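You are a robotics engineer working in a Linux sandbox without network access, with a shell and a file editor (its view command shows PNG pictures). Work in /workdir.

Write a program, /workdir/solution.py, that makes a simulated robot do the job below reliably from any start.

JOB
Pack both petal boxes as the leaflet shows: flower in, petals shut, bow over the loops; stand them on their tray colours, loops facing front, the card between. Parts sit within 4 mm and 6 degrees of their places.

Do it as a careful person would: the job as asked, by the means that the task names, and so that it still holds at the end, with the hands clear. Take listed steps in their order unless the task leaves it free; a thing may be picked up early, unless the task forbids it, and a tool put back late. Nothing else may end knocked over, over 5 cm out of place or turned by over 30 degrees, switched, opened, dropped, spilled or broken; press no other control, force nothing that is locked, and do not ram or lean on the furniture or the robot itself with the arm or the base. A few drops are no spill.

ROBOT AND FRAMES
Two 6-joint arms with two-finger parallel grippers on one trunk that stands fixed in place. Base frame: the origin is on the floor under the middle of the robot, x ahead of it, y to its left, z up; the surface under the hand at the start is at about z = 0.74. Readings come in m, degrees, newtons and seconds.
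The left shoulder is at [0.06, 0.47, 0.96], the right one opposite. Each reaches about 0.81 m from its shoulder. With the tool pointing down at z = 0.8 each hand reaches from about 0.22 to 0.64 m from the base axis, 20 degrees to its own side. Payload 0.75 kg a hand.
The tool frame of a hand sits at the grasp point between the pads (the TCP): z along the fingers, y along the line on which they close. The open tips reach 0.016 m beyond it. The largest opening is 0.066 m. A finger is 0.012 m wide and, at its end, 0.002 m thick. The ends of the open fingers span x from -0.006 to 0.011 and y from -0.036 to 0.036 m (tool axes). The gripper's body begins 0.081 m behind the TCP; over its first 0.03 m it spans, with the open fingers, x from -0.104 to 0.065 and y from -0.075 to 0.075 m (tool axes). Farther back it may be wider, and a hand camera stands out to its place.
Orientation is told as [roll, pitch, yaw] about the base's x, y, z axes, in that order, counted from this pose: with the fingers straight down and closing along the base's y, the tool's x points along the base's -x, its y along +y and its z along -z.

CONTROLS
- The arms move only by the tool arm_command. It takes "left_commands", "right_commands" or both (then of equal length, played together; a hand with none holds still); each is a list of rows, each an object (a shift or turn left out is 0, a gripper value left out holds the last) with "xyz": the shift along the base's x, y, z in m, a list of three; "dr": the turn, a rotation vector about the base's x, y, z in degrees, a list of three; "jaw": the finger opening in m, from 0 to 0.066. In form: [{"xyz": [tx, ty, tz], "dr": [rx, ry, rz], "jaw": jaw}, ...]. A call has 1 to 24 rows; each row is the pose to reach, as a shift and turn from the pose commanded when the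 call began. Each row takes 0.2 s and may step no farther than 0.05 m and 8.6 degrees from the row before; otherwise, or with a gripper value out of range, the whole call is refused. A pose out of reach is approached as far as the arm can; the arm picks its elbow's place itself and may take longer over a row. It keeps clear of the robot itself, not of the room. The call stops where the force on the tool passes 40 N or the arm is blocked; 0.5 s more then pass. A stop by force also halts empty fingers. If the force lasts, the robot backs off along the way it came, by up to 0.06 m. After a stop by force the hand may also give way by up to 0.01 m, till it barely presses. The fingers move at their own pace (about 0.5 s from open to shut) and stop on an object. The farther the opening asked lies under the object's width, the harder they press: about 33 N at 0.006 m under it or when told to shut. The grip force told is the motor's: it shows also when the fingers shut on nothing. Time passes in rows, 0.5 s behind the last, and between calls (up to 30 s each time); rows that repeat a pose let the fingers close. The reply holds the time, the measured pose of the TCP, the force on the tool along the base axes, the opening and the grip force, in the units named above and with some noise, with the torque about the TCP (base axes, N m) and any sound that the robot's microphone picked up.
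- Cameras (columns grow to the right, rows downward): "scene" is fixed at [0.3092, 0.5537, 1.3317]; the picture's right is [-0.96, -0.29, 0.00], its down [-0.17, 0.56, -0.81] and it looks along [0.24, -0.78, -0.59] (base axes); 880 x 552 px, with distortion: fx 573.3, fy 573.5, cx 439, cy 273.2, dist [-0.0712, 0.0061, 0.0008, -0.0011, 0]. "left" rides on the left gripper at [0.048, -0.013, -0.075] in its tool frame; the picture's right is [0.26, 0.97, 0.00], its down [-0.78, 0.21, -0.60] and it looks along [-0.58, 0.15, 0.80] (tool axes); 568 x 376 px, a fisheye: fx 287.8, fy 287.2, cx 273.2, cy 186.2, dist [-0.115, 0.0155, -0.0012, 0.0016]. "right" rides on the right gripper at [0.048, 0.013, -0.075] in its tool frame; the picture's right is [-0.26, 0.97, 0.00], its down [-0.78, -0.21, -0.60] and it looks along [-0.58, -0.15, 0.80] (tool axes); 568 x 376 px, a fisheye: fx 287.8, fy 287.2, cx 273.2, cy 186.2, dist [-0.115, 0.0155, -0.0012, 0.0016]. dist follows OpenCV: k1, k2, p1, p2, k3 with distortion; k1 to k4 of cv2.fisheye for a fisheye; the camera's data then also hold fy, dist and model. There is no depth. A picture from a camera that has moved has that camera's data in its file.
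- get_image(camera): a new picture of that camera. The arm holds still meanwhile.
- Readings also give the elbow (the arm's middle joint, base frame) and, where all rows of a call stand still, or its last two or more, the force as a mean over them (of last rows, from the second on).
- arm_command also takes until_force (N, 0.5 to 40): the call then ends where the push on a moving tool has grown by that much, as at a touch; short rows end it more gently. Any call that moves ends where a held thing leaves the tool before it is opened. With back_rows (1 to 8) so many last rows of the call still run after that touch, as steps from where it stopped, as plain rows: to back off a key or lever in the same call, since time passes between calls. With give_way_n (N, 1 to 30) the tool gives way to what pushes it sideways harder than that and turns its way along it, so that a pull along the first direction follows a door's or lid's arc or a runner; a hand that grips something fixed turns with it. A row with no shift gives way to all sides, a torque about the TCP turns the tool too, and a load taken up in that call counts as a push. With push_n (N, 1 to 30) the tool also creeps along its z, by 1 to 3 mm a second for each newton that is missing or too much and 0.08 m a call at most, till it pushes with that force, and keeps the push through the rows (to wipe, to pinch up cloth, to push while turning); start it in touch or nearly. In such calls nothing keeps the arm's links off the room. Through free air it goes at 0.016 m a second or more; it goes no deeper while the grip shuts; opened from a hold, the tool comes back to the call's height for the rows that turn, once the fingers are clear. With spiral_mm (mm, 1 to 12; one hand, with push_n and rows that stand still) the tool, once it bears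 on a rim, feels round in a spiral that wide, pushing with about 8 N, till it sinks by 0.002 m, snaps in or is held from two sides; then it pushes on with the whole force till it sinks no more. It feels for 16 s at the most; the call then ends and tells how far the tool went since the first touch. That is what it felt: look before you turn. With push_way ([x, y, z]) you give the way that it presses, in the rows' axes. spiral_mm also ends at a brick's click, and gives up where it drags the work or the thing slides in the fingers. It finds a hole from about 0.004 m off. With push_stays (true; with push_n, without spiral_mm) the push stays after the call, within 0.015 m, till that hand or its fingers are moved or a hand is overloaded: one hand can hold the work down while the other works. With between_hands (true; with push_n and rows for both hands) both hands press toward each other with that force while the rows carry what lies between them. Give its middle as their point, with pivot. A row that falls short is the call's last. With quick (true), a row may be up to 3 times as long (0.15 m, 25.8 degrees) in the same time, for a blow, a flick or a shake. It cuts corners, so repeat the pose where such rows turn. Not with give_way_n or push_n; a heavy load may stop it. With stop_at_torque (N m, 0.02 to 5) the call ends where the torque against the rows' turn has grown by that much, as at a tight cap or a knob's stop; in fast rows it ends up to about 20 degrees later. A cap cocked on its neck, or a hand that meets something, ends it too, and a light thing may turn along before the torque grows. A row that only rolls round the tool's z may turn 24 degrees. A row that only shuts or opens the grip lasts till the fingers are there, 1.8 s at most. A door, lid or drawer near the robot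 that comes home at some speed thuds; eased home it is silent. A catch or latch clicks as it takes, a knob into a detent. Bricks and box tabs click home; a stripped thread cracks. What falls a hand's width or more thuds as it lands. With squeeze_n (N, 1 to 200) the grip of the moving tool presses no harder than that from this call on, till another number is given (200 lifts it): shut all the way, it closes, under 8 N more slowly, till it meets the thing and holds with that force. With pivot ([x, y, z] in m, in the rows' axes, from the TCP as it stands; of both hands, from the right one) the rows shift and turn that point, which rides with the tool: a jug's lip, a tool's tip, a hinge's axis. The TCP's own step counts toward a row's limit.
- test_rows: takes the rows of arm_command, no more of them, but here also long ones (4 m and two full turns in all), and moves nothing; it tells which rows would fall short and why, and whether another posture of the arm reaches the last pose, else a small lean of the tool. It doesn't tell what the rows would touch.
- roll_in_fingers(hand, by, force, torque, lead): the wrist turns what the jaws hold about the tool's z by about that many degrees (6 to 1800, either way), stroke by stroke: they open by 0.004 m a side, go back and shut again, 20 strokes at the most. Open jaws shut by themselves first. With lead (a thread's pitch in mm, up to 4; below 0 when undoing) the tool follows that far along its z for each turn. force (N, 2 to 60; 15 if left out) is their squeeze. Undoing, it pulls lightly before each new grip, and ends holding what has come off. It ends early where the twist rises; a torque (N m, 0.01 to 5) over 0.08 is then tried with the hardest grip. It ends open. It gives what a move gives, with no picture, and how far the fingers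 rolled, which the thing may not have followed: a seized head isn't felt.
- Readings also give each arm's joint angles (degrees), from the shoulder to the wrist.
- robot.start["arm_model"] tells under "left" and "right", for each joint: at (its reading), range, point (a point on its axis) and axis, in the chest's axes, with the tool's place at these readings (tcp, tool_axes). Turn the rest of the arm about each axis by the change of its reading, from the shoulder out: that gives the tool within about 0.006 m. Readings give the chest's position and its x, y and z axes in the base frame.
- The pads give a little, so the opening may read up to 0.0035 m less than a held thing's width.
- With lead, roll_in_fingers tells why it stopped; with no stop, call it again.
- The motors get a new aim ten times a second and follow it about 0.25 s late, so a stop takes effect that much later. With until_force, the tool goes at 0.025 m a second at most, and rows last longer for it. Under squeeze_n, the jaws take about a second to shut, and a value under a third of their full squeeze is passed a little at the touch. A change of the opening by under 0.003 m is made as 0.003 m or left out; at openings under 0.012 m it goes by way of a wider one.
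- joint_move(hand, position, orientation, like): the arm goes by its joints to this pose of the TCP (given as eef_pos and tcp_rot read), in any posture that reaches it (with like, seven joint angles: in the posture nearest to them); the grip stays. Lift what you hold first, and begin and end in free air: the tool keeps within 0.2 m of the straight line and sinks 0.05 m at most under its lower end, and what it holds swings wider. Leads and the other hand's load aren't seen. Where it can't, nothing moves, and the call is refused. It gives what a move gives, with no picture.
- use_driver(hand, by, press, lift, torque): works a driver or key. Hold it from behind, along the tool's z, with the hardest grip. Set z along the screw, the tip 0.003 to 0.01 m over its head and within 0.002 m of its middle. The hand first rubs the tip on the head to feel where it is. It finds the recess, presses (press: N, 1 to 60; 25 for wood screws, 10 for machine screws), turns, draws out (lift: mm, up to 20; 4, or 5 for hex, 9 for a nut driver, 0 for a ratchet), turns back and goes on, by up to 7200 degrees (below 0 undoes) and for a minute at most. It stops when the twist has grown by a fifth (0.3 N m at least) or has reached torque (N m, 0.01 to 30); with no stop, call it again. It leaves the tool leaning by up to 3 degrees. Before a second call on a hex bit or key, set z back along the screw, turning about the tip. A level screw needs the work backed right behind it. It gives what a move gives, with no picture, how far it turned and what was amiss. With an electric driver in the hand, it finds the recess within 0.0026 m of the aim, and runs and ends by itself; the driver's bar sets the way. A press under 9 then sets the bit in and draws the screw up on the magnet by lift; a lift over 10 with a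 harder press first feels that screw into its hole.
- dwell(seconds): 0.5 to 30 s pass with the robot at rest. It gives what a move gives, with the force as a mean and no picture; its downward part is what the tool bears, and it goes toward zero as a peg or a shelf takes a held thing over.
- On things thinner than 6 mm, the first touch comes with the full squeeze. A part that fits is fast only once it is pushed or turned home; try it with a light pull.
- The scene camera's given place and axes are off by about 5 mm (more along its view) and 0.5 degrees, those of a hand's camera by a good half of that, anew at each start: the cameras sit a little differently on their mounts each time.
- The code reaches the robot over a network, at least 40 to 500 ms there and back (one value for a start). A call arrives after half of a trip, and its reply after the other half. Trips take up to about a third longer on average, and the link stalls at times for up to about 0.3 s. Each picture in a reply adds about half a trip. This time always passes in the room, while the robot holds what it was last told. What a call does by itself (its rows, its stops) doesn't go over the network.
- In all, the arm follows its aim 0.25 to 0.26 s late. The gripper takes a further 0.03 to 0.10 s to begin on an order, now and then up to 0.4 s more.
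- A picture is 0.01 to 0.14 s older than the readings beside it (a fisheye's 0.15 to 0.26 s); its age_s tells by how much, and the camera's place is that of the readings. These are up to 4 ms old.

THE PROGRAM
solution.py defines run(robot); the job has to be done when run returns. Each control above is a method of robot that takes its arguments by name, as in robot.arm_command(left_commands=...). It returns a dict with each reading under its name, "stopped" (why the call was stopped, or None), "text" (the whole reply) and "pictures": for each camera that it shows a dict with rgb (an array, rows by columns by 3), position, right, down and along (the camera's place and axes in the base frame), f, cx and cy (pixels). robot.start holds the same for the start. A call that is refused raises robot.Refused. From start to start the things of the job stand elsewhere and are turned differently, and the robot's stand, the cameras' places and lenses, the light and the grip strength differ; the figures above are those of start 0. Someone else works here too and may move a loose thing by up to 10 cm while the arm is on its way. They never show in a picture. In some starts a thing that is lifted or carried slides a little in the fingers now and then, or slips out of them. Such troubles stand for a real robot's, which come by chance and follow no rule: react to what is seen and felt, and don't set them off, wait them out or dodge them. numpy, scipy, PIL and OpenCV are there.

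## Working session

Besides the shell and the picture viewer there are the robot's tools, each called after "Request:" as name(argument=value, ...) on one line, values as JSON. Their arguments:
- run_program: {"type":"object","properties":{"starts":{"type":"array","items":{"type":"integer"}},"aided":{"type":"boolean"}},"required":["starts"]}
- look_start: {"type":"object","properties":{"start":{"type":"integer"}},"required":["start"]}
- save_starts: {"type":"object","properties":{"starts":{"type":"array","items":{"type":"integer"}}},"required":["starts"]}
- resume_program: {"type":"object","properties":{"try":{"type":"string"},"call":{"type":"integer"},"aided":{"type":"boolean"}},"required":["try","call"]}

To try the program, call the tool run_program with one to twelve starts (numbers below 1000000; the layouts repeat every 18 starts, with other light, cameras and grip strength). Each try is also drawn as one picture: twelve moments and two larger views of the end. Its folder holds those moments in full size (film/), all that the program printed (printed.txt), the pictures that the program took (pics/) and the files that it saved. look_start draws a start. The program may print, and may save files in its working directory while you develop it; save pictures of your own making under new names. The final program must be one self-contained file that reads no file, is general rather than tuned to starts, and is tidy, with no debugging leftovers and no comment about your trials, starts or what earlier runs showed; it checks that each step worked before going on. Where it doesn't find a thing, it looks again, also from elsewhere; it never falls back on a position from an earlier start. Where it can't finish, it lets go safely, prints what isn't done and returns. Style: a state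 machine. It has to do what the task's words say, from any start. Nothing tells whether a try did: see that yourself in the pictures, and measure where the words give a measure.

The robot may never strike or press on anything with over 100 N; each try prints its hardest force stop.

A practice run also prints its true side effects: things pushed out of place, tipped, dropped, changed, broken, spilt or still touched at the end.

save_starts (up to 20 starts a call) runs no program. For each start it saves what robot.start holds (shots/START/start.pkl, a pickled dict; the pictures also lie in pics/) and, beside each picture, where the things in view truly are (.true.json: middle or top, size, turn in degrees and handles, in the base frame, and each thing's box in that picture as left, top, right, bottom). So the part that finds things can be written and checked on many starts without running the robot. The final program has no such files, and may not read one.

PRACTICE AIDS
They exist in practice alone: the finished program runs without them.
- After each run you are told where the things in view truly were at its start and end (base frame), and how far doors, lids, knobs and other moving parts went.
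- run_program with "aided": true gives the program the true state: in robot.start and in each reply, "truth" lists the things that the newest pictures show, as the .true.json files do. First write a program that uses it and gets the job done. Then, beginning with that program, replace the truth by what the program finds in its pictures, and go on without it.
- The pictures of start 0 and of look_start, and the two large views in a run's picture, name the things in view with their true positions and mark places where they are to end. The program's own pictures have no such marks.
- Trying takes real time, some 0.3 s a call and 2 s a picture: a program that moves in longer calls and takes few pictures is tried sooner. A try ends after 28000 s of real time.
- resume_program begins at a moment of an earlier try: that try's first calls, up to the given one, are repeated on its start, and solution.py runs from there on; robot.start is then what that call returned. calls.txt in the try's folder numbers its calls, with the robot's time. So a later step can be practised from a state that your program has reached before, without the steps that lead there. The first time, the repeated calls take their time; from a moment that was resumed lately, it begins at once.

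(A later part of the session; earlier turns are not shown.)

```bash
cd /workdir; cat src/d_job.py
```

```text
# ---------------------------------------------------------------- the job

FLOWER_OF = {"green": "rose", "pink": "peony"}
BENCH = np.array([0.33, 0.0, TABLE])     # here both hands can point straight down into the tray
RESTING = 0.016                          # height of an open box's floor as it rests on a pocket's rim
ABOVE, PINCH, BOW_SEAT = 0.105, 0.022, 0.058     # heights over a box's floor: fingers to look and to pinch, the bow
WEDGED, SHUT = 4.0, 5.5                  # a box's twist when it is wedged in its pocket; the most that a shut petal gapes
SLOT_PLAY = 0.0008                       # how far the card can be from its slot's middle


def from_rectangle(points, where, half):
    """The level distances of points from a rectangle in a frame."""
    return np.linalg.norm(np.maximum(np.abs((points - where[0]) @ where[1])[:, :2] - half, 0), axis=1)


def side_profile(angle):
    """Distances from the box's middle, and heights, along a side petal."""
    origin, axes = petal_frame(0, angle)
    return (origin + SIDE_EDGE @ axes.T).T[::2]


def petal_tips(box):
    return [side_profile(angle)[0, -1] for angle in box[[7, 9]]]


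def pocket_under(box):
    """The middle of the floor of the pocket against whose walls a box's petals lean."""
    out = (POCKET_RIM - POCKET_FLOOR) * np.sin(np.radians(box[6:]))
    return np.r_[box[:2], TABLE + POCKET_FLOOR] + Rz(box[3]) @ np.r_[out[:2] - out[2:], 0] / 2


def nearest(goals, to):
    return min(goals, key=lambda goal: np.abs(goal[1][1] - to[1]).sum())[1]


class Packer(Hands):
    """The steps of the job; each checks its own outcome and raises Trouble where it is amiss."""

    def __init__(self, robot):
        super().__init__(robot)
        self.robot = robot
        self.tray_fetched = False
        self.bows = {}              # the bow that sits on each box
        self.surveys = 0

    # ------------------------------------------------------------ looking

    def missing(self, names=THINGS):
        return [name for name in names if self.eyes.sightings[name] < 2]

    def take_in(self, view):
        for name in THINGS:
            if name in self.eyes.loose:
                self.eyes.sight(view, name)
        if self.eyes.sightings["card"] and "card" in self.eyes.loose:
            card = self.world["card"]
            self.holder = np.r_[card[:2], TABLE], Rz(card[3])

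    def wake(self):
        start = self.robot.start["pictures"]
        for hand in SIDE:
            self.eyes.find_mount(self.eyes.view(hand, start[hand]))
        self.take_in(self.eyes.view("scene", start["scene"]))
        for hand in SIDE:
            self.arms.jump(hand, postures(hand, *raised(self.rest_pose(hand), 0.025))[0])

    def survey(self):
        """Look over the table, each time from other places; after the first time only until nothing is missing."""
        self.take_in(self.eyes.view("scene"))
        lower, aside = 0.03 * (self.surveys % 3), 20 * (self.surveys % 2)
        for hand, side in SIDE.items():
            for x, y, yaw, tilt in ((0.26, 0.12, 15, 0), (0.38, 0.15, 60, 15), (0.5, 0.28, -15, 0), (0.52, 0.36, 105, 0)):
                if self.missing() or not self.surveys:
                    self.travel(hand, at_tip([x, -y * side, TABLE + 0.26 - lower], pointing((yaw - aside) * side, tilt)))
                    self.take_in(self.eyes.view(hand))
        self.surveys += 1
        if self.missing(THINGS if self.tray_fetched else ("green box", "pink box", "tray", "card")):
            raise Trouble("not found: " + ", ".join(self.missing()))

    # ------------------------------------------------------------ making room

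    def bench(self):
        """The tray's frame while it is worked on."""
        return BENCH, Rz(90 * np.sign(wrap(self.world["tray"][3])))

    def lane(self, start, end):
        """Frames along which the tray slides clear of the card's holder."""
        holder = placed(HOLDER, *self.holder)[1]
        lanes = []
        for corner in ((start[0] + end[0]) / 2, np.r_[start[0][0], end[0][1:]], np.r_[end[0][0], start[0][1:]]):
            middle = corner, turn(turn_of(end[1] @ start[1].T) / 2) @ start[1]
            frames = [start] + between(start, middle, 0.012, 2) + between(middle, end, 0.012, 2)
            lanes.append((min(0.015, *(from_rectangle(holder, where, (0.1325, 0.041)).min() for where in frames)), frames))
        return max(lanes, key=lambda lane: lane[0])[1]

    def room_left(self, points):
        """How far points stay from the places that the tray and the open boxes on it need."""
        lane = [] if self.tray_fetched else self.lane(frame(self.world["tray"]), self.bench())[::2]
        return np.min([from_rectangle(points, self.bench(), half) for half in ((0.19, 0.04), (0.14, 0.075))]
                      + [from_rectangle(points, where, (0.1325, 0.041)) for where in lane], 0)

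    def pocket(self, colour, z=0.0):
        p, R = frame(self.world["tray"])
        return p + R @ [POCKET_AT[colour], 0, z]

    def side_of(self, colour):
        """1 where this colour's pocket lies to the left on the bench, -1 to the right."""
        return np.sign(self.bench()[1][1, 0] * POCKET_AT[colour])

    def bow_of(self, colour):
        spare = [name for name in BOWS if name not in self.bows.values()]
        return self.bows.get(colour) or max(spare, key=lambda name: self.world[name][1] * self.side_of(colour))

    def free_spots(self, name, toward, in_lane=False):
        """Goals on the table for a thing, the cheaper the nearer to a point."""
        kind, now = kind_of(name), self.world[name]
        others = cKDTree(self.obstacles(name)[:, :2])
        own = self.points(name, lying(name)[0])[::7]
        middles = np.array([[x, y, TABLE] for x in np.arange(0.25, 0.56, 0.025) for y in np.arange(-0.425, 0.43, 0.025)])
        away = np.linalg.norm(middles[:, :2] - toward, axis=1)
        goals = []
        for yaw in range(0, 180, 45 if kind == "box" else 180):
            outlines = (middles[:, None] + own @ Rz(yaw).T) * [1, 1, 0]
            apart = others.query(outlines[..., :2])[0].min(1)
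            free = (apart > 0.018) & (np.abs(outlines[..., 1]).max(1) < 0.465) & (outlines[..., 0].min(1) > STAND_FRONT + 0.008)
            if in_lane:
                free &= away < np.linalg.norm(now[:2] - toward) - 0.05
            else:
                free &= self.room_left(outlines.reshape(-1, 3)).reshape(len(middles), -1).min(1) > 0.024
            costs = 12 * away + 60 * np.maximum(0, 0.045 - apart)
            turns = (yaw, yaw + 180) if kind == "box" else now[3] + np.arange(0, 360, 45)
            goals += [(cost, (middle, Rz(a))) for cost, middle in zip(costs[free], middles[free]) for a in turns]
        return goals

    def set_aside(self, name, goals):
        transfer = self.reach_for(name, goals)
        self.close_on(name, transfer)
        self.carry(transfer.goal)
        self.go(transfer.hand, raised(self.pose_for(transfer.goal), 0.001), step=0.01)
        self.let_go([0.005, 0.005, 0.0003, 4, 0.2, 0.2, 4])
        self.lay_flat(name)
        if not self.look(transfer.hand, name):
            self.eyes.sightings[name] = 0
            raise Trouble(f"the {name} is not where it was put")

    def lay_flat(self, name):
        """Believe a thing to lie on the table, about where it is thought to be."""
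        values, spread = lying(name)
        values[[0, 1, 3]], spread[:2] = self.world[name][[0, 1, 3]], 0.006
        self.world.put(name, values, spread * np.r_[1, 1, 1, 0.5, 1, 1, [2] * (len(values) - 6)])
        self.eyes.loose.add(name)

    def ways_to_clear(self, blocking, bays):
        """Moves that make way, as (thing, goals, the most it may cost), the most useful first."""
        boxes = [name for name in blocking if kind_of(name) == "box"]
        small = [name for name in bays if kind_of(name) != "box" and self.eyes.sightings[name]]
        for name in boxes:
            yield name, self.free_spots(name, bays[name]), 6
        for box in boxes:
            for name in small:
                if np.linalg.norm(self.world[name][:2] - bays[box]) < 0.11:
                    yield name, [goal for goal in self.free_spots(name, bays[box] * 1.3)
                                 if np.linalg.norm(goal[1][0][:2] - bays[box]) > 0.135], 12
            yield box, self.free_spots(box, bays[box], in_lane=True), 12
        for name in blocking:
            yield name, self.free_spots(name, bays[name]), np.inf

    def bay(self, colour):
        """About where things wait for the arm that packs this box."""
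        return np.array([0.3, 0.3 * self.side_of(colour)])

    def clear(self):
        """Move the things that lie in the tray's way."""
        for _ in range(14):
            bays = {name: self.bay(colour) for colour, flower in FLOWER_OF.items()
                    for name in (colour + " box", flower, self.bow_of(colour)) if name in self.eyes.loose}
            blocking = [name for name in THINGS if name in bays and self.eyes.sightings[name]
                        and self.room_left(self.points(name)).min() < 0.012]
            if not blocking:
                break
            for name, goals, limit in self.ways_to_clear(blocking, bays):
                transfer = self.plan(name, goals)
                if transfer and transfer.cost < limit:
                    self.set_aside(name, goals)
                    break
            else:
                break
        if blocking:
            raise Trouble("cannot clear away: " + ", ".join(blocking))
        if self.missing():
            raise Trouble("not found: " + ", ".join(self.missing()))

    def fetch_tray(self):
        """Open the fingers into the corners of a pocket and slide the tray to the bench."""
        transfer = self.reach_for("tray", [(0, self.bench())])
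        hand, start = transfer.hand, frame(self.world["tray"])
        self.close_on("tray", transfer)
        self.go(hand, *[self.pose_for(where) for where in self.lane(start, transfer.goal)], free=False)
        self.let_go([0.005, 0.005, 0.0003, 3, 0.2, 0.2])
        self.lay_flat("tray")
        if not self.look(hand, "tray"):
            self.eyes.sightings["tray"] = 0
            raise Trouble("the tray is not where it was slid")
        p, R = frame(self.world["tray"])
        if np.linalg.norm(p - BENCH) > 0.02 or abs(turn_of(R @ transfer.goal[1].T)[2]) > 8:
            raise Trouble("the tray did not come along")
        self.tray_fetched = True

    # ------------------------------------------------------------ the flowers

    def within_reach(self, name, goals, colour):
        """Hand a thing over by way of the table where no arm takes it to its goal with ease."""
        transfer = self.plan(name, goals, colour + " box")
        if name in self.eyes.loose and (transfer is None or transfer.cost > 7):
            self.set_aside(name, self.free_spots(name, self.bay(colour)))

    def set_out(self, colour):
        """Rest the open box on its pocket, with the loops along the tray."""
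        name = colour + " box"

        def goals():
            return [(0, (self.pocket(colour, RESTING), Rz(self.world["tray"][3] + a))) for a in (0, 180)]
        self.within_reach(name, goals(), colour)
        for _ in range(4):
            transfer = self.reach_for(name, goals())
            hand = transfer.hand
            self.close_on(name, transfer)
            self.carry(transfer.goal)
            self.look(hand, "tray")
            place = self.pose_for(nearest(goals(), transfer.goal))
            self.hover(hand, raised(place, 0.03))
            self.go(hand, raised(place, 0.002), step=0.008)
            self.let_go([0.003, 0.003, 0.0007, 3, 2, 2, 9])
            if name not in self.look(hand, name, "tray"):
                raise Trouble(f"the {name} is not on its pocket")
            box = self.world[name]
            if (np.linalg.norm((box[:3] - self.pocket(colour))[:2]) < 0.0035 and np.hypot(*box[4:6]) < 5
                    and abs(wrap(box[3] - self.world["tray"][3], 180)) < 4):
                return
        raise Trouble(f"the {name} does not sit square on its pocket")

    def flower(self, colour):
        """Stand the flower in the middle of the box."""
        name, box = FLOWER_OF[colour], colour + " box"

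        def goals():
            return [(0, (self.world[box][:3] + UP * 0.001, Rz(self.world[name][3] + a))) for a in range(0, 360, 30)]
        self.within_reach(name, goals(), colour)
        for _ in range(4):
            transfer = self.reach_for(name, goals(), box)
            hand = transfer.hand
            self.close_on(name, transfer)
            self.carry(transfer.goal)
            self.check_held(box)
            place = self.pose_for((self.world[box][:3] + UP * 0.001, transfer.goal[1]))
            self.hover(hand, raised(place, 0.01))
            self.go(hand, place, step=0.005)
            self.let_go([0.003, 0.003, 0.001, 0.1, 0.1, 0.1])
            if len(self.look(hand, box, name)) < 2:
                raise Trouble(f"the {name} does not show in its box")
            if np.linalg.norm(self.world[name][:2] - self.world[box][:2]) < 0.0025:
                return self.packed.add(name)
        raise Trouble(f"the {name} does not stand in the middle of its box")

    # ------------------------------------------------------------ the petals

    def hand_of(self, colour):
        return "left" if self.side_of(colour) > 0 else "right"

    def faces_front(self, colour):
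        return abs(wrap(self.world[colour + " box"][3] - self.world["tray"][3], 180)) > 45

    def twist_of(self, colour):
        """How far a box is from square with its pocket."""
        return wrap(self.world[colour + " box"][3] - self.world["tray"][3], 90)

    def tool_over(self, colour, twist=None):
        """Tool axes that close on a box's side petals and leave room for the other hand."""
        yaw = self.world[colour + " box"][3] + (0 if twist is None else twist - self.twist_of(colour))
        wish = 0 if self.faces_front(colour) else 90 * self.side_of(colour)
        return pointing(wish + wrap(yaw - wish, 180), 0)

    def see_box(self, hand, colour):
        name = colour + " box"
        self.world.loosen(name, [0.001, 0.001, 0.0003, 1.5, 0, 0, 4, 4, 4, 4])
        if not self.look(hand, name):
            raise Trouble(f"the {name} does not show on the tray")

    def over_box(self, colour, alone=True):
        """Bring its hand over a box and look at it from there."""
        name, hand = colour + " box", self.hand_of(colour)
        for _ in range(3):
            place = self.world[name][:3]
            self.travel(hand, at_tip(place + UP * ABOVE, self.tool_over(colour)), alone=alone)
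            self.see_box(hand, colour)
            if np.linalg.norm(self.world[name][:3] - place) < 0.008:
                return hand
        raise Trouble(f"the {name} does not stay in place")

    def sink(self, colour):
        """Press the box down into its pocket, whose rim raises the petals."""
        name, height = colour + " box", FLOWERS[FLOWER_OF[colour]][0][..., 2].max()
        hand = self.over_box(colour)
        for deeper in (0.001, 0.003, 0.005):
            box = self.world[name]
            R, floor = self.tool_over(colour) @ Ry(3), np.r_[box[:2], TABLE + POCKET_FLOOR]
            self.arms.jaw(hand, 0)
            self.go(hand, at_tip(box[:3] + UP * (height + 0.008), R), step=0.012)
            self.go(hand, *[at_tip(floor + UP * (height - deeper), R)] * 2, step=0.002, free=False)
            self.go(hand, at_tip(floor + UP * ABOVE, R), (*at_tip(floor + UP * ABOVE, R), OPEN), step=0.012)
            self.expect(name, (floor + UP * 0.002, Rz(box[3])), [0.002, 0.002, 0.0015, 2, 1.5, 1.5, 7], [17] * 4)
            self.see_box(hand, colour)
            if sum(petal_tips(self.world[name])) < OPEN - 0.006:
                return
        raise Trouble(f"the {name}'s petals stay too wide for the fingers")

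    def pinch(self, *colours):
        """Slide the fingers down the outside of the boxes' side petals and press these shut."""
        radii, heights = side_profile(9)
        paths, goals = {}, {}
        for colour in colours:
            box, hand, R = self.world[colour + " box"], self.hand_of(colour), self.tool_over(colour)
            tips, floor = petal_tips(box), pocket_under(box)
            between_tips = box[:3] + Rz(box[3]) @ [0, (tips[0] - tips[1]) / 2, 0]
            paths[hand] = [at_tip(between_tips + UP * z, R) for z in (0.09, 0.078, 0.066, 0.066, 0.052)] + [
                (*at_tip(floor + UP * z, R), np.clip(2 * np.interp(z, heights, radii) + 0.003, 0.055, OPEN))
                for z in np.arange(0.052, PINCH, -0.004)]
            goals[hand] = at_tip(floor + UP * PINCH, R)
            self.expect(colour + " box", (floor, Rz(box[3])), [0.001] * 3 + [1] * 4, [0] * 4)
        self.together(paths, free=False, squeeze_n=5)
        self.together({hand: [goal, goal] for hand, goal in goals.items()})
        self.arms.settle(goals)
        self.arms.jaws(goals, 0, squeeze_n=6)
        for hand in goals:
            if not 0.049 < self.arms[hand].width < 0.058:
                self.arms.jaws(goals, OPEN, 2)
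                raise Trouble(f"the {hand} hand's grip on its box is {self.arms[hand].width * 1000:.0f} mm wide")

    def over_floor(self, colour, z, twist):
        return at_tip(self.world[colour + " box"][:3] + UP * z, self.tool_over(colour, twist))

    def rise(self, *colours):
        """Draw the open fingers up from round the boxes."""
        self.together({self.hand_of(colour): [raised(self.arms[self.hand_of(colour)].pose, z) for z in np.linspace(0, ABOVE - PINCH, 7)]
                       for colour in colours}, squeeze_n=200)

    def roll(self, ways, angle):
        """Turn the hands on the boxes {colour: way} about their own axes."""
        self.arms.nudge(5, {self.hand_of(colour): [self.side_of(colour) * way * angle] * 2 for colour, way in ways.items()})

    def side_petals(self, colour):
        """Measure the side petals' angles of a box that stands between its hand's fingers."""
        name, view = colour + " box", self.eyes.view(self.hand_of(colour))
        box = gauge(view, self.world.camera(view), colour, self.world[name])
        if box is None:
            return np.full(2, np.inf)
        self.expect(name, (np.r_[box[:2], TABLE + POCKET_FLOOR], Rz(box[3])), [0.001, 0.001, 0.0003, 1, 0.2, 0.2, 1], box[6:])
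        return box[[7, 9]]

    def wedge(self, ways):
        """Twist both pinched boxes, against each other, until their pockets' walls keep the petals shut."""
        self.together({self.hand_of(colour): [self.over_floor(colour, PINCH, way * twist) for twist in (0, 4, 8, 10, 10)]
                       for colour, way in ways.items()}, free=False)
        for colour, way in ways.items():
            box = self.world[colour + " box"]
            self.expect(colour + " box", (box[:3], Rz(box[3] + WEDGED * way - self.twist_of(colour))), [0.001] * 3 + [1] * 4)

    def balance(self, ways):
        """Shift each wedged box until its side petals share the play that is left; gives whether they are shut."""
        wide, roll, pinched = ways, 10 - WEDGED, {}
        for attempt in range(10):
            hands = [self.hand_of(colour) for colour in wide]
            pinched.update({hand: self.arms[hand].pose[0] for hand in hands})
            self.arms.jaws(hands, OPEN, 2)
            self.roll(wide, -roll)
            self.arms.rest(*hands)
            sides = {colour: self.side_petals(colour) for colour in ways}
            shut = max(map(max, sides.values())) < SHUT
            if shut or attempt == 9 or max(map(sum, sides.values())) > 13:
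                return shut
            wide, roll, goals = {colour: way for colour, way in ways.items() if sides[colour].max() > SHUT - 0.35}, 1.3, {}
            for colour in wide:
                hand, sideways = self.hand_of(colour), frame(self.world[colour + " box"])[1][:, 1]
                shift = (POCKET_RIM - POCKET_FLOOR) * np.radians(sides[colour] @ [0.5, -0.5])
                goals[hand] = pinched[hand] + sideways * shift, sideways
            self.arms.inch(goals)
            self.arms.jaws(goals, 0, squeeze_n=6)
            self.roll(wide, roll)

    def both_over(self):
        for colour in sorted(POCKET_AT, key=lambda colour: abs(self.arms[self.hand_of(colour)].pose[0][1])):
            self.over_box(colour, alone=False)

    def shut(self):
        """Press the side petals shut, then the loop petals."""
        for way in (1, -1, 1, -1, 1):
            ways = {colour: way * self.side_of(colour) for colour in POCKET_AT}
            self.both_over()
            self.pinch(*POCKET_AT)
            self.wedge(ways)
            shut = self.balance(ways)
            self.rise(*POCKET_AT)
            green, pink = (pocket_under(self.world[colour + " box"]) for colour in POCKET_AT)
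            self.expect("tray", (np.r_[(green + pink)[:2] / 2, TABLE], Rz(heading(pink - green))), [0.002, 0.002, 0.0003, 1, 0.2, 0.2])
            if shut:
                return
        raise Trouble("the petals do not stay shut")

    # ------------------------------------------------------------ bows, places and card

    def seat_of_bow(self, colour, yaw=0):
        box = self.world[colour + " box"]
        return box[:3] + UP * BOW_SEAT, Rz(box[3] + yaw)

    def bow(self, colour):
        """Slide a bow down over both loops."""
        name, box = self.bow_of(colour), colour + " box"

        def goals():
            return [(0, self.seat_of_bow(colour, a)) for a in (0, 180)]
        self.within_reach(name, goals(), colour)
        transfer = self.reach_for(name, goals(), box)
        hand = transfer.hand
        self.close_on(name, transfer)
        self.carry(transfer.goal)
        p, R = self.arms[hand].pose
        self.go(hand, (p - 0.03 * R[:, 0] * [1, 1, 0], R))
        if not self.check_held(box):
            raise Trouble(f"the {box} does not show under its bow")
        place = self.pose_for(nearest(goals(), transfer.goal))
        self.go(hand, raised(place, 0.04))
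        self.hover(hand, raised(place, 0.033))
        self.go(hand, *[raised(place, -0.002)] * 2, step=0.004, free=False)
        if self.arms[hand].pose[0][2] > place[0][2] + 0.005:
            self.go(hand, raised(place, 0.04))
            raise Trouble(f"the bow does not slide over the {box}'s loops")
        self.let_go([0.002, 0.002, 0.002, 3, 3, 3])
        if len(self.look(hand, box, name)) < 2 or np.linalg.norm(self.world[name][:3] - self.seat_of_bow(colour)[0]) > 0.004:
            raise Trouble(f"the bow does not sit on the {box}")
        self.packed.add(name)
        self.bows[colour] = name

    def stand(self, colour):
        """Lift the box out of its pocket and stand it there with the loops facing front."""
        name, hand = colour + " box", self.over_box(colour)
        self.pinch(colour)
        self.hold(hand, name)
        floor, yaw = self.world[name][:3], self.world[name][3] - self.twist_of(colour)
        turned = yaw - 90 * self.side_of(colour)
        self.go(hand, *[self.pose_for((floor + UP * z, Rz(a))) for z, a in ((0, yaw), (0.021, yaw), (0.021, yaw), (0.021, turned))],
                step=0.007)
        self.check_held()
        self.hover(hand, self.pose_for((floor + UP * 0.017, Rz(turned))))
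        self.go(hand, *[self.pose_for((floor - UP * 0.001, Rz(turned)))] * 2, step=0.003, free=False)
        if self.held_frame()[0][2] > floor[2] + 0.004:
            raise Trouble(f"the {name} does not go into its pocket")
        self.holding = None
        self.arms.jaw(hand, OPEN, 2)
        self.rise(colour)
        self.expect(name, (floor, Rz(turned)), [0.002, 0.002, 0.0003, 1.5, 0.2, 0.2, 1], [0, 15, 0, 15])
        self.see_box(hand, colour)

    def card(self):
        """Stand the card in the tray's slot, with the same face to the front."""
        def goal():
            tray, yaw = self.world["tray"], self.world["card"][3]
            return tray[:3] + UP * POCKET_FLOOR, Rz(yaw + wrap(tray[3] - yaw, 180))
        transfer = self.reach_for("card", [(0, goal())])
        hand = transfer.hand
        self.close_on("card", transfer)
        self.carry(transfer.goal)
        p, R = raised(self.pose_for(transfer.goal), 0.035)
        self.go(hand, raised(self.pose_for(transfer.goal), 0.035), (p - R[:, 1] * HAND_CAMERA[hand][0][1], R))
        if not self.check_held("tray"):
            raise Trouble("the slot does not show under the card")
        place = self.pose_for(goal())
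        self.go(hand, raised(place, 0.022))
        self.hover(hand, raised(place, 0.016))
        self.go(hand, place, place, step=0.002, free=False)
        if self.arms[hand].pose[0][2] > place[0][2] + 0.005:
            raise Trouble("the card does not go into its slot")
        self.let_go([0.002, 0.002, 0.002, 2, 3, 3])

    def astride(self, hand, slot, aside, z):
        """The pose with the fingers on either side of a slot, so far along its y and so high over the card's foot."""
        p, R = slot
        return at_tip(np.r_[(p + R[:, 1] * aside)[:2], TABLE + POCKET_FLOOR + z],
                      pointing(-90 * SIDE[hand] + wrap(heading(R[:, 0]) - 90, 180), 0))

    def card_lean(self, hand):
        """Look along the card from above; gives by how much it leans toward its y."""
        tray = frame(self.world["tray"])
        p, R = self.astride(hand, tray, 0, 0.09)
        self.travel(hand, (p - R[:, 1] * HAND_CAMERA[hand][0][1], R))
        view, fits = self.eyes.view(hand), []
        for lean in (-8, -4, 0, 4, 8):
            axes = tray[1] @ turn([lean, 0, 0])
            self.expect("card", (tray[0] + UP * POCKET_RIM - axes[:, 2] * (POCKET_RIM - POCKET_FLOOR), axes),
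                        [0.002, 0.002, 0.0005, 1.5, 3, 3], [TRAY_TOP - POCKET_FLOOR])
            fits.append(self.world.fit(view, "card", self.world["card"], (12, 8, 5, 3, 3)))
        best = max(fits, key=lambda fit: fit.fitting * fit.in_sight)
        if best.fitting < 0.55 or best.in_sight < 0.5:
            raise Trouble("the card does not stand in its slot")
        self.eyes.accept("card", best)
        return np.degrees(np.arcsin(frame(self.world["card"])[1][:, 2] @ tray[1][:, 1]))

    def upright(self):
        """Ease the card's top over from where it leans, until it stands; gives whether it had to be touched."""
        hand, jaw = self.hand_of("pink"), GRIPS["card"].jaw
        for touches in range(5):
            lean = self.card_lean(hand)
            if abs(lean) < 4.2:
                return touches > 0
            (p, R), side = frame(self.world["card"]), np.sign(lean)
            slot = p + R[:, 2] * (POCKET_RIM - POCKET_FLOOR) - R[:, 1] * side * SLOT_PLAY, Rz(heading(R[:, 0]))
            self.go(hand, *[(*self.astride(hand, slot, 0, z), jaw) for z in (0.075, 0.06, 0.06, 0.043)], step=0.008)
            self.go(hand, *[self.astride(hand, slot, -side * (jaw / 2 + 0.0014), 0.043)] * 2, step=0.0025)
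            self.go(hand, *[self.astride(hand, slot, -side * 0.004, z) for z in (0.043, 0.07)],
                    (*self.astride(hand, slot, 0, 0.09), OPEN), step=0.008)
        raise Trouble("the card does not stay upright")

    # ------------------------------------------------------------ after a trouble

    def put_back(self):
        """Set a thing that is still held down where it was taken; one that has slipped out is to be sought."""
        hand, name, _ = self.holding
        if self.still_held() and name != "tray":
            self.carry(self.taken_from)
            self.go(hand, self.pose_for(self.taken_from), step=0.005, free=False)
        lost = not self.still_held()
        self.let_go([0.005, 0.005, 0.001, 4, 2, 2, 6])
        if lost or self.taken_from[0][2] < TABLE + 0.002 or name == "card":
            self.lay_flat(name)
            self.eyes.sightings[name] = 0

    def let_all_go(self):
        """Empty both hands and take them out of the way."""
        if self.holding:
            self.put_back()
        for hand in SIDE:
            pose = self.arms[hand].pose
            if tip_of(pose)[2] < TABLE + 0.11:
                self.go(hand, drawn_back(pose, TABLE + 0.11 - tip_of(pose)[2]), step=0.012, free=False)
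            self.arms.jaw(hand, OPEN, squeeze_n=200)
        for hand in SIDE:
            self.park(hand)
```

```bash
cd /workdir; cat src/e_run.py; cat dev/x.py; cat dev/all.py; cat dev/e45.py; cat mk.sh; cat dev/sum.sh
```

```text
# ---------------------------------------------------------------- the state machine

class State(Enum):
    WAKE = "cameras calibrated"
    SURVEY = "parts found"
    CLEAR = "room made for the tray"
    FETCH_TRAY = "tray within reach of both hands"
    SET_OUT = "{} box set out"
    FLOWER = "flower in the {} box"
    SINK = "{} box's petals raised"
    SHUT = "petals shut"
    BOW = "bow over the {} box's loops"
    STAND = "{} box on its colour, loops facing front"
    RESHUT = "petals shut after the turn"
    CARD = "card between the boxes"
    UPRIGHT = "card upright"
    TIGHTEN = "petals shut at the end"
    CHECK = "last check"
    RECOVER = "hands emptied after a trouble"
    FINISH = "hands clear"
    END = ""


Task = namedtuple("Task", "state colour", defaults=[None])
PLAN = [Task(State.WAKE), Task(State.SURVEY), Task(State.CLEAR), Task(State.FETCH_TRAY),
        *[Task(state, colour) for colour in POCKET_AT for state in (State.SET_OUT, State.FLOWER, State.SINK)],
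        Task(State.SHUT),
        *[Task(state, colour) for state in (State.BOW, State.STAND) for colour in POCKET_AT],
        Task(State.RESHUT), Task(State.CARD), Task(State.UPRIGHT), Task(State.TIGHTEN), Task(State.CHECK)]
TRIES = 5       # how often one task may fail before the job is given up


class Job:
    """Goes from task to task of the plan; a trouble leads by way of RECOVER back to the first that is not done."""

    def __init__(self, robot):
        self.packer = packer = Packer(robot)
        self.amiss = (Trouble, robot.Refused)
        self.task, self.done, self.failures = PLAN[0], set(), Counter()
        self.actions = {
            State.WAKE: packer.wake, State.SURVEY: packer.survey, State.CLEAR: packer.clear,
            State.FETCH_TRAY: packer.fetch_tray, State.SET_OUT: packer.set_out, State.FLOWER: packer.flower,
            State.SINK: packer.sink, State.SHUT: packer.shut, State.BOW: packer.bow, State.STAND: packer.stand,
            State.RESHUT: packer.shut, State.CARD: packer.card, State.UPRIGHT: packer.upright,
            State.TIGHTEN: packer.shut, State.CHECK: self.check, State.RECOVER: self.recover,
            State.FINISH: packer.let_all_go}

    def check(self):
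        """Touching the card eases the petals, so they are then tightened and checked once more."""
        if self.packer.upright():
            self.done.discard(Task(State.TIGHTEN))
            raise Trouble("the card had leant over")

    def recover(self):
        self.done -= {Task(State.SURVEY), Task(State.CLEAR)}
        self.packer.let_all_go()

    def left_to_do(self):
        return [task for task in PLAN if task not in self.done]

    def step(self):
        task = self.task
        try:
            self.actions[task.state](*filter(None, [task.colour]))
        except self.amiss as trouble:
            print(f"{task.state.name}: {trouble}")
            self.failures[task] += 1
            if self.failures[task] < TRIES:
                self.task = task if task.state is State.FINISH else Task(State.RECOVER)
            else:
                self.task = Task(State.END if task.state is State.FINISH else State.FINISH)
        else:
            self.done.add(task)
            self.task = Task(State.END) if task.state is State.FINISH else (self.left_to_do() or [Task(State.FINISH)])[0]


def run(robot):
    job = Job(robot)
    while job.task.state is not State.END:
        job.step()
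    undone = [task.state.value.format(task.colour) for task in job.left_to_do()]
    print("Not done: " + "; ".join(undone) if undone else "Both boxes are packed and on the tray, the card between them.")


# ---- development harness
import pickle,traceback,time,sys
np.set_printoptions(precision=2,suppress=True,linewidth=200)
LOG=[]; TRUTH={}; MISS=[]
TN={'green box':'green favour box','pink box':'pink favour box','tray':'wooden favour tray','rose':'yellow wax rose','peony':'purple wax peony','card':'greeting card'}
def _truth(r):
    bows=[t for t in r.get('truth',[]) or [] if t['name']=='ribbon bow']
    for t in r.get('truth',[]) or []:
        if t['name']!='ribbon bow': TRUTH[t['name']]=t
    if len(bows)==2: TRUTH['bow0'],TRUTH['bow1']=bows
    elif bows:
        t=bows[0]; ks=[k for k in TRUTH if k.startswith('bow')]; d=[np.linalg.norm(np.array(TRUTH[k]['centre'])-t['centre']) for k in ks]
        TRUTH[ks[int(np.argmin(d))] if len(ks)==2 or (d and min(d)<0.01) else 'bow%d'%len(ks)]=t
class Spy:
    def __init__(s,robot):
        s.r=robot; s.start=robot.start; s.Refused=robot.Refused; s.last=robot.start; s.n=0; _truth(robot.start); s.p=None
        LOG.append(('start',{k:v for k,v in robot.start.items() if k!='text'}))
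    def __getattr__(s,name):
        f=getattr(s.r,name)
        def call(**kw):
            r=f(**kw); s.n+=1; _truth(r)
            if name=='get_image':
                pic=dict(r['pictures'][kw['camera']]); pic['rgb']=cv2.imencode('.jpg',pic['rgb'],[1,97,cv2.IMWRITE_JPEG_SAMPLING_FACTOR,cv2.IMWRITE_JPEG_SAMPLING_FACTOR_444])[1]
                w=s.p.world; LOG.append(('pic',kw['camera'],'c%d %s'%(s.n,sys._getframe(2).f_code.co_name),pic,{k:v for k,v in s.last.items() if k not in('pictures','text','truth')},dict(TRUTH),(dict(w.at),w.x.copy(),w.P.copy(),dict(s.p.eyes.sightings),set(s.p.eyes.loose),s.p.holding)))
            elif 'left_eef_pos' in r:
                s.last=r; LOG.append(('move',{k:v for k,v in r.items() if k not in('pictures','text')},name,kw,s.n))
                extra={k:v for k,v in r.items() if k not in s.start and 'allow a turn' not in k and 'mean force' not in k and k not in('truth','stopped')}
                if extra or r['stopped']: note('  call',s.n,'stopped',r['stopped'],extra)
            return r
        return call
def note(*a): print(*a,file=open('notes.txt','a'))
def tru(n,near=None):
    ts=[t for k,t in TRUTH.items() if k==TN.get(n) or n.endswith('bow') and k.startswith('bow')]
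    return None if not ts else ts[0] if near is None else min(ts,key=lambda t:np.linalg.norm(near[:2]-t['centre'][:2]))
def petals(col):
    x=TRUTH[col+' favour box']; out=[None]*4
    for n in ('left','right','front loop','back loop'):
        t=TRUTH.get(f'{col} box {n} petal')
        if t: out[int(round((heading(np.subtract(t['pivot'],x['centre']))-x['yaw'])/90))%4]=t['now']
    return out
def tinfo(n,v):
    t=tru(n,v)
    if t is None: return ''
    return 'true %s yaw %.1f tilt %.1f %s'%(np.round(np.multiply(t['centre'],1e3)).astype(int),t['yaw'],t.get('tilt',0),petals(n.split()[0]) if 'box' in n else '')
def watch(p):
    spy=p.robot; spy.p=p; acc=p.eyes.accept; fit=p.world.fit
    def fit2(view,name,start,reaches):
        f=fit(view,name,start,reaches); v=f.x[p.world.at[name]]
        if sys._getframe(2).f_code.co_name!='take_in' and sys._getframe(3).f_code.co_name!='take_in':
            note(f'  c{spy.n} {view.camera[0]} {name}: fit {f.fitting*100:.0f} sight {f.in_sight*100:.0f} sur {f.surprise:.0f}',np.round(np.r_[v[:3]*1e3,v[3:]],1),tinfo(name,v))
        return f
    p.world.fit=fit2
    play=p.arms.play
    def play2(plans,free=True,**o):
        r=play(plans,free,**o)
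        for h,pl in plans.items(): MISS.append((spy.n,h,free,len(pl),tip_of(p.arms[h].pose)-tip_of(forward(h,pl[-1][0])),p.arms[h].q+p.arms[h].offset-pl[-1][0]))
        return r
    p.arms.play=play2
JOB=[None]
def dump(p,tag):
    d={k:v for k,v in p.__dict__.items() if k not in('robot','arms','eyes','world','last_view')}
    j=JOB[0]; enc=lambda t:(t.state.name,t.colour)
    pickle.dump((d,p.world.at,p.world.x,p.world.P,p.eyes.sightings,p.eyes.loose,p.eyes.wood,{h:(a.command,a.learnt) for h,a in p.arms.arm.items()},dict(TRUTH),p.robot.n,(enc(j.task),[enc(t) for t in j.done])),open('s%d.pkl'%p.robot.n,'wb'))
    note('== call',p.robot.n,'t %.0f'%p.robot.last['time_s'],'real %.0f'%(time.time()-T0),tag)
def undump(p,fn):
    D=pickle.load(open(fn,'rb'))
    d,p.world.at,p.world.x,p.world.P,p.eyes.sightings,p.eyes.loose,p.eyes.wood,A,T,p.robot.n=D[:10]; p.__dict__.update(d)
    TRUTH.update(T)
    for h in A: p.arms[h].command,p.arms[h].learnt=A[h]; p.arms[h].offset=p.world.offset(h)
    if len(D)>10: dec=lambda t:Task(State[t[0]],t[1]); JOB[0].task=dec(D[10][0]); JOB[0].done=set(map(dec,D[10][1]))
T0=time.time(); _print=print
def print(*a,**k):
    _print(*a,**k)
    if 'file' not in k: note('!!',*a)
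def verdict():
    try:
        t=TRUTH['wooden favour tray']; R=Rz(t['yaw']); rel=lambda x,o:np.round((np.subtract(x['centre'],o)@R)[:2]*1e3).astype(int).tolist()
        out=['tray %s %d'%(t['centre'][:2],t['yaw'])]
        for c,f in FLOWER_OF.items():
            b=TRUTH[c+' favour box']; fl=TRUTH[TN[f]]; bw=tru('bow',np.array(b['centre']))
            out.append('%s %s z%d yaw %d tilt %d %s fl %s z%d t%d bow %s z%d y%d t%d'%(c[0],rel(b,t['centre']+R@[POCKET_AT[c],0,0]),b['centre'][2]*1e3-740,wrap(b['yaw']-t['yaw']-90,180),b['tilt'],petals(c),rel(fl,b['centre']),round((fl['centre'][2]-b['centre'][2])*1e3),fl['tilt'],rel(bw,b['centre']),round((bw['centre'][2]-b['centre'][2])*1e3),wrap(bw['yaw']-b['yaw'],180),bw['tilt']))
        k=TRUTH['greeting card']; out.append('card %s z%d y%d t%d'%(rel(k,t['centre']),round(k['centre'][2]*1e3-740),wrap(k['yaw']-t['yaw'],180),k['tilt']))
        return ' | '.join(out)
    except Exception as e: return repr(e)
def drive(p,until=None,most=5):
    j=JOB[0]
    while j.task.state is not State.END and j.task!=until and sum(j.failures.values())<most:
        t=j.task; j.step(); dump(p,'%s %s -> %s'%(t.state.name,t.colour or '',j.task.state.name))
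    p.eyes.view('scene'); note('END',verdict())
def run(robot):
    JOB[0]=Job(Spy(robot)); p=JOB[0].packer; watch(p)
    try: main(p)
    except Exception: note(traceback.format_exc()); _print(traceback.format_exc()[-400:])
    finally: pickle.dump(LOG,open('log.pkl','wb')); pickle.dump(MISS,open('miss.pkl','wb'))
def peek(p,tag,cam='scene'):
    if cam: p.eyes.view(cam)
    t=TRUTH['wooden favour tray']
    note(tag,'t %.0f'%p.robot.last['time_s'],'tray',t['centre'][:2],t['yaw'],*[(c[0],TRUTH[c+' favour box']['yaw'],petals(c)) for c in ('green','pink')])
def petals_as(col,yaw):
    x=TRUTH[col+' favour box']; out=[None]*4
    for n in ('left','right','front loop','back loop'):
        t=TRUTH.get(f'{col} box {n} petal')
        if t: out[int(round((heading(np.subtract(t['pivot'],x['centre']))-yaw)/90))%4]=t['now']
    return out
_sp=Packer.side_petals
def _sp2(p,colour):
    r=_sp(p,colour); v=p.world[colour+' box']; h=p.hand_of(colour)
    if TRUTH:
        t=TRUTH['wooden favour tray']; b=TRUTH[colour+' favour box']
        note('  G c%d t%.0f'%(p.robot.n,p.robot.last['time_s']),colour[0],np.round(r,1),'true',petals_as(colour,v[3]),'yaw',b['yaw'],'%.1f'%v[3],'tray',t['centre'][:2],t['yaw'],'hand',np.round(p.arms[h].pose[0]*1e3,1),'card',TRUTH.get('greeting card',{}).get('tilt'))
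    else: note('  G c%d'%p.robot.n,colour[0],np.round(r,1))
    return r
Packer.side_petals=_sp2
_inch=Arms.inch
def _inch2(a,goals):
    n=a.robot.n; before={h:(g[0]-a[h].pose[0])@g[1] for h,g in goals.items()}; _inch(a,goals)
    note('    inch',a.robot.n-n,'calls',*['%s %.2f -> %.2f'%(h[0],before[h]*1e3,(g[0]-a[h].pose[0])@g[1]*1e3) for h,g in goals.items()])
Arms.inch=_inch2
def main(p): drive(p)
def st(p):
    o=[]
    for c in POCKET_AT:
        a=petals_as(c,p.world[c+' box'][3]); b=TRUTH[c+' favour box']; o.append('%s %s y%d z%d'%(c[0],' '.join('?' if v is None else '%.1f'%v for v in a),b['yaw'],b['centre'][2]*1e3-740))
    t=TRUTH['wooden favour tray']; return ' | '.join(o)+' | T %d %d %d'%(t['centre'][0]*1e3,t['centre'][1]*1e3,t['yaw'])
def hs(p): return ' '.join('%s %.1f %.1f r%.1f w%.1f'%(h[0],*(p.arms[h].pose[0][:2]*1e3),heading(-p.arms[h].pose[1][:,0]),p.arms[h].width*1e3) for h in SIDE)
def hs(p): return ' '.join('%s %.1f %.1f %.1f r%.1f F%.0f'%(h[0],*(tip_of(p.arms[h].pose)*1e3-[0,0,746]),heading(-p.arms[h].pose[1][:,0]),p.arms[h].force[2]) for h in SIDE)
def main(p):
    undump(p,'/workdir/runs/043_start111/s388.pkl')
    ways={c:p.side_of(c) for c in POCKET_AT}; H=list(SIDE)
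    p.both_over(); p.pinch(*POCKET_AT)
    floor={c:p.world[c+' box'][:3].copy() for c in ways}; yaw=wrap(p.world['tray'][3]+90,180)
    def at(c,tw,dz=0): return at_tip(floor[c]+UP*(PINCH-dz),pointing(yaw+ways[c]*tw,0))
    def go(tws,dz=0,**o): p.together({p.hand_of(c):[at(c,tw,dz) for tw in tws] for c in ways},**o)
    first=True; way=1
    for push,sq,seq in [(0.0005,16,(1,1,1,-1,-1,1,1)),(0.0005,10,(1,1,-1,-1,1,1))]:
        for w in seq:
            if not first:
                go([4,4],-0.001); go([4,4]); p.arms.jaws(H,0,squeeze_n=6)
            first=False; a=hs(p); pre=[4,4]
            if w!=way: way=w; ways={c:-v for c,v in ways.items()}; pre=[-4,0,4]
            go(pre+[7,10,10],push,free=False,squeeze_n=sq); b=hs(p); sb=st(p)
            p.arms.rest(*H); d_=hs(p)
            p.arms.jaws(H,0,2,squeeze_n=1.5); c_=hs(p)
            p.arms.jaws(H,OPEN,2); s1=st(p)
            for c in ways: p.expect(c+' box',(floor[c],Rz(yaw+4*ways[c])),[0.001]*3+[1]*4,[0,5,0,5])
            g=[p.side_petals(c) for c in ways]
            floor={c:p.world[c+' box'][:3].copy() for c in ways}; yaw=np.mean([wrap(p.world[c+' box'][3],180) for c in ways])
            fl=[np.round(np.subtract(TRUTH[TN[FLOWER_OF[c]]]['centre'],TRUTH[c+' favour box']['centre'])[:2]*1e3) for c in ways]
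            note('push',push,'way',w,'t%.0f'%p.robot.last['time_s'],'\n    pinch',a,'\n    heavy',b,'  ',sb,'\n    rest ',d_,'\n    eased',c_,'\n    open ',s1,'G',*np.round(g,1),*fl)
    go([4,4]); p.eyes.view('scene'); note(verdict())
#!/bin/bash
# ./mk.sh dev/eN.py -> experiment ; ./mk.sh -> final
cd /workdir
if [ -n "$1" ]; then cat src/*.py dev/x.py "$@" > solution.py; else cat src/*.py > solution.py; fi
python3 -c "import ast;ast.parse(open('solution.py').read())"
#!/bin/bash
# dev/sum.sh RUN : troubles and verdict of each start
for d in /workdir/runs/$1_start*; do echo "=== $(basename $d) $(grep '^== call' $d/notes.txt | tail -1 | cut -c3-40)"; grep -E '^(!!|END|  call|Traceback)' $d/notes.txt | cut -c1-${2:-330} | uniq -c | sed 's/^ *//'; done
```

```bash
cd /workdir; cat src/a_core.py
```

```text
from collections import Counter, namedtuple
from enum import Enum

import cv2
import numpy as np
from scipy.interpolate import CubicSpline, PchipInterpolator
from scipy.spatial import cKDTree

# Lengths are in m and angles in degrees unless a name or a comment says otherwise.
TABLE = 0.74
UP = np.array([0.0, 0.0, 1.0])
SIDE = {"left": -1, "right": 1}
OTHER = {"left": "right", "right": "left"}
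OPEN = 0.066


class Trouble(Exception):
    """A step did not come out as it should."""


# ---------------------------------------------------------------- geometry

def turn(vector):
    return cv2.Rodrigues(np.radians(np.asarray(vector, float)))[0]


def turn_of(R):
    sine = np.array([R[2, 1] - R[1, 2], R[0, 2] - R[2, 0], R[1, 0] - R[0, 1]]) / 2
    size, cosine = np.linalg.norm(sine), (np.trace(R) - 1) / 2
    if size < 1e-7:
        return np.degrees(cv2.Rodrigues(R)[0].ravel())
    return sine / size * np.degrees(np.arctan2(size, cosine))


def Rz(angle):
    c, s = np.cos(np.radians(angle)), np.sin(np.radians(angle))
    return np.array([[c, -s, 0], [s, c, 0], [0, 0, 1]])


def Ry(angle):
    c, s = np.cos(np.radians(angle)), np.sin(np.radians(angle))
    return np.array([[c, 0, s], [0, 1, 0], [-s, 0, c]])


def wrap(angle, period=360):
    return (angle + period / 2) % period - period / 2


def heading(vector):
    return np.degrees(np.arctan2(vector[1], vector[0]))


def squared(M):
    u, _, v = np.linalg.svd(M)
    return u @ v


DOWN = np.diag([-1.0, 1.0, -1.0])


def from_rpy(rpy):
    return Rz(rpy[2]) @ Ry(rpy[1]) @ turn([rpy[0], 0, 0]) @ DOWN


def to_rpy(R):
    M = R @ DOWN
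    return np.degrees([np.arctan2(M[2, 1], M[2, 2]), -np.arcsin(np.clip(M[2, 0], -1, 1)),
                       np.arctan2(M[1, 0], M[0, 0])])


def pointing(toward, tilt, roll=0.0):
    """Tool axes with the fingers leaning by tilt toward a heading; at roll 0 the camera is underneath."""
    return Rz(toward) @ Ry(-tilt) @ Rz(roll) @ DOWN


# ---------------------------------------------------------------- the arms

UPPER_ARM, ELBOW_BEND, FOREARM, HAND = 0.3059, 11.31, 0.3, 0.2
JOINT_LOW = np.array([-170, -100, 22, -170, -102, -172])
JOINT_HIGH = np.array([170, 68, 172, 170, 122, 172])
TIP = np.array([0.0037, 0.0, 0.016])    # middle of the fingers' ends, tool frame


def shoulder(hand):
    return np.array([0.06, -0.47 * SIDE[hand], 0.96])


def links(hand, q):
    """Elbow, wrist and the tool's axes."""
    s = SIDE[hand]
    base = Rz(s * q[0])
    fore = base @ Ry(q[1] + q[2])
    elbow = shoulder(hand) + UPPER_ARM * (base @ Ry(q[1] + ELBOW_BEND))[:, 2]
    return elbow, elbow + FOREARM * fore[:, 2], fore @ Rz(s * q[3]) @ Ry(q[4]) @ Rz(s * q[5])


def forward(hand, q):
    _, wrist, R = links(hand, q)
    return wrist + HAND * R[:, 2], R


def postures(hand, p, R):
    """The joint angles, for both ways of the wrist, that put the tool at this pose."""
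    s = SIDE[hand]
    w = p - HAND * R[:, 2] - shoulder(hand)
    d = np.linalg.norm(w)
    if not 0.05 < d < UPPER_ARM + FOREARM:
        return []
    bend = np.degrees(np.arccos((d * d - UPPER_ARM ** 2 - FOREARM ** 2) / (2 * UPPER_ARM * FOREARM)))
    lean = np.degrees(np.arccos(w[2] / d) - np.arccos((d * d + UPPER_ARM ** 2 - FOREARM ** 2) / (2 * UPPER_ARM * d)))
    M = (Rz(heading(w)) @ Ry(lean + bend)).T @ R
    a, b, c = heading(M[:, 2]), np.degrees(np.arccos(np.clip(M[2, 2], -1, 1))), heading([-M[2, 0], M[2, 1]])
    arm = [s * heading(w), lean - ELBOW_BEND, bend + ELBOW_BEND]
    return [np.array(arm + [s * a, b, s * c]), np.array(arm + [wrap(s * a + 180), -b, wrap(s * c + 180)])]


def nearest_posture(hand, p, R, near):
    found = [near + wrap(q - near) for q in postures(hand, p, R)]
    return min(found, key=lambda q: np.abs(q - near).sum()) if found else None


def within_limits(q):
    return q is not None and bool(np.all(q > JOINT_LOW) and np.all(q < JOINT_HIGH))


def between(start, end, step, angle_step):
    """Poses along a straight line, without the first."""
    spin = turn_of(end[1] @ start[1].T)
    n = max(1, int(np.ceil(max(np.linalg.norm(end[0] - start[0]) / step, np.linalg.norm(spin) / angle_step))))
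    return [(start[0] + (end[0] - start[0]) * i / n, turn(spin * i / n) @ start[1]) for i in range(1, n + 1)]


class Arm:
    """One arm, with a model of its joints' sag and friction that learns from every free move."""

    def __init__(self, hand, reading):
        self.hand = hand
        self.offset = np.zeros(6)          # true joint angles less the readings
        self.learnt = np.zeros((2, 6))     # extra lag of each joint, going down and going up
        self.read(reading)
        self.command = self.read_pose

    def read(self, reading):
        hand = self.hand
        self.read_pose = np.array(reading[hand + "_eef_pos"]), from_rpy(reading[hand + "_tcp_rot"])
        told = np.delete(reading[hand + "_joint angles"], 2)
        q = nearest_posture(hand, *self.read_pose, told)
        self.q = q if q is not None and np.abs(q - told).max() < 0.5 else told
        self.width = reading[hand + "_gripper_width"]
        self.force = np.array(reading[hand + "_wrist_force"])

    @property
    def pose(self):
        return forward(self.hand, self.q + self.offset)

    def lag(self, q, way):
        """How far each joint stays from its command while it moves in this way (-1 to 1)."""
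        s = SIDE[self.hand]
        elbow, wrist, R = links(self.hand, q)
        out, fore = Rz(s * q[0])[:, 0], (wrist - elbow) / FOREARM
        at_elbow = out @ (0.39 * fore + 0.09 * R[:, 2])
        at_shoulder = at_elbow + 2 * out @ (elbow - shoulder(self.hand))
        weight = np.cross(R[:, 2], -UP)
        pitch_axis = R @ Rz(-s * q[5])[:, 1]
        sag = np.array([0, 1.48 * at_shoulder, 1.27 * at_elbow, 0.65 * s * fore @ weight, 0.3 * pitch_axis @ weight, 0])
        friction = np.array([0.16, 0.17 + 0.87 * abs(at_shoulder), 0.48, 0.17, 0.2, 0.18])
        idle = np.array([0, -0.18, 0, 0, 0, 0]) * (1 - way * way)
        return sag + idle - friction * way + self.learnt[0] * (1 - way) / 2 + self.learnt[1] * (1 + way) / 2

    def joint_path(self, poses, q=None):
        """True joint angles along the poses, or None where the arm cannot follow them."""
        q = self.q + self.offset if q is None else q
        path = []
        for p, R in poses:
            nxt = nearest_posture(self.hand, p, R, q)
            if not within_limits(nxt) or np.abs(nxt - q).max() > 35:
                return None
            path.append(nxt)
            q = nxt
        return path

    def commands(self, path):
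        """The poses to command so that the joints run along the path, and the way in which each ends."""
        last, way, out = self.q, np.zeros(6), []
        for true in path:
            q = true - self.offset
            if np.abs(q - last).max() > 1e-6:
                way = np.tanh((q - last) / 0.04)
            out.append(forward(self.hand, q - self.lag(q, way)))
            last = q
        return out, way

    def learn(self, goal, way):
        miss = self.q + self.offset - goal
        if np.abs(miss).max() < 2.5:
            for side, moved in enumerate((way < -0.7, way > 0.7)):
                self.learnt[side] += 0.35 * np.clip(miss, -0.6, 0.6) * moved


class Arms:
    """Moves both arms by true poses."""

    def __init__(self, robot):
        self.robot = robot
        self.arm = {hand: Arm(hand, robot.start) for hand in SIDE}

    def __getitem__(self, hand):
        return self.arm[hand]

    def take(self, reply):
        for arm in self.arm.values():
            arm.read(reply)
        return reply

    def send(self, rows, **options):
        """Command rows of (position, axes, jaw) for each hand; gives the reason for a stop, or None."""
        count = max(len(r) for r in rows.values())
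        for first in range(0, count, 24):
            call, ends = {}, {}
            for hand, poses in rows.items():
                piece = (poses + poses[-1:] * count)[first:min(first + 24, count)]
                p0, R0 = self[hand].command
                call[hand + "_commands"] = [
                    {"xyz": (p - p0).tolist(), "dr": turn_of(R @ R0.T).tolist(), **({} if jaw is None else {"jaw": float(jaw)})}
                    for p, R, jaw in piece]
                ends[hand] = piece[-1][:2]
            reply = self.take(self.robot.arm_command(**call, **options))
            stop = reply["stopped"] or next((key for key in reply if "out of reach" in key), None)
            for hand in rows:
                self[hand].command = self[hand].read_pose if stop else ends[hand]
            if stop:
                return stop
        return None

    def play(self, plans, free=True, **options):
        """Run rows of (true joint angles, jaw) for each hand; gives the reason for a stop, or None."""
        rows, ways = {}, {}
        for hand, plan in plans.items():
            poses, ways[hand] = self[hand].commands([q for q, _ in plan])
            rows[hand], last = [], self[hand].command
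            for pose, (_, jaw) in zip(poses, plan):
                rows[hand] += [(*piece, jaw) for piece in between(last, pose, 0.048, 8.3)]
                last = pose
        stop = self.send(rows, **options)
        if free and not stop:
            for hand, plan in plans.items():
                self[hand].learn(plan[-1][0], ways[hand])
        return stop

    def nudge(self, joint, steps):
        """Shift the command of one joint by these steps for each hand, so that the other joints stay as they are."""
        rows = {}
        for hand, angles in steps.items():
            q = nearest_posture(hand, *self[hand].command, self[hand].q)
            rows[hand] = [(*forward(hand, q + angle * np.eye(6)[joint]), None) for angle in angles]
        return self.send(rows)

    def plan(self, hand, waypoints, step=0.03, angle_step=7.5):
        """Rows along straight lines through waypoints (position, axes) or (position, axes, jaw)."""
        poses, jaws, last = [], [], self[hand].pose
        for point in waypoints:
            line = between(last, point[:2], step, angle_step)
            poses += line
            jaws += [point[2] if len(point) > 2 else None] * len(line)
            last = point[:2]
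        path = self[hand].joint_path(poses)
        if path is None:
            raise Trouble(f"the {hand} arm cannot follow a path")
        return list(zip(path, jaws))

    def move(self, hand, *waypoints, step=0.03, **options):
        return self.play({hand: self.plan(hand, waypoints, step)}, **options)

    def settle(self, goals, within=0.0008, tries=3):
        """Correct small misses of the poses {hand: (position, axes)}."""
        for _ in range(tries):
            off = {hand: goal for hand, goal in goals.items() if np.linalg.norm(self[hand].pose[0] - goal[0]) > within}
            if not off:
                return
            self.play({hand: self.plan(hand, [goal]) * 2 for hand, goal in off.items()})

    def rest(self, *hands):
        """Command arms to where their joints' friction is idle, so that they do not creep."""
        self.play({hand: [(self[hand].q + self[hand].offset, None)] for hand in hands}, free=False)

    def inch(self, goals):
        """Bring hands to {hand: (point, direction)} along that direction alone, each by one joint of its wrist."""
        for _ in range(6):
            plans = {}
            for hand, (point, direction) in goals.items():
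                q, now = self[hand].q + self[hand].offset, self[hand].pose[0]
                miss = (point - now) @ direction
                lever, joint = max((((forward(hand, q + joint)[0] - now) @ direction, joint) for joint in np.eye(6)[3:5]),
                                   key=lambda item: abs(item[0]))
                if abs(miss) > 0.00012:
                    plans[hand] = [(q + joint * miss / lever, None)] * 2
            if not plans:
                return
            self.play(plans)
            self.rest(*plans)

    def jaws(self, hands, width, rows=1, **options):
        self.take(self.robot.arm_command(**{hand + "_commands": [{"jaw": float(width)}] * rows for hand in hands}, **options))

    def jaw(self, hand, width, rows=1, **options):
        self.jaws([hand], width, rows, **options)
        return self[hand].width

    def jump(self, hand, q):
        """Go by the joints to these true angles."""
        arm = self[hand]
        told = q - arm.offset
        p, R = forward(hand, told)
        reply = self.take(self.robot.joint_move(hand=hand, position=p.tolist(), orientation=to_rpy(R).tolist(),
                                                like=np.insert(told, 2, 0.0).tolist()))
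        arm.command = arm.read_pose if reply["stopped"] else (p, R)
        return reply["stopped"]
```

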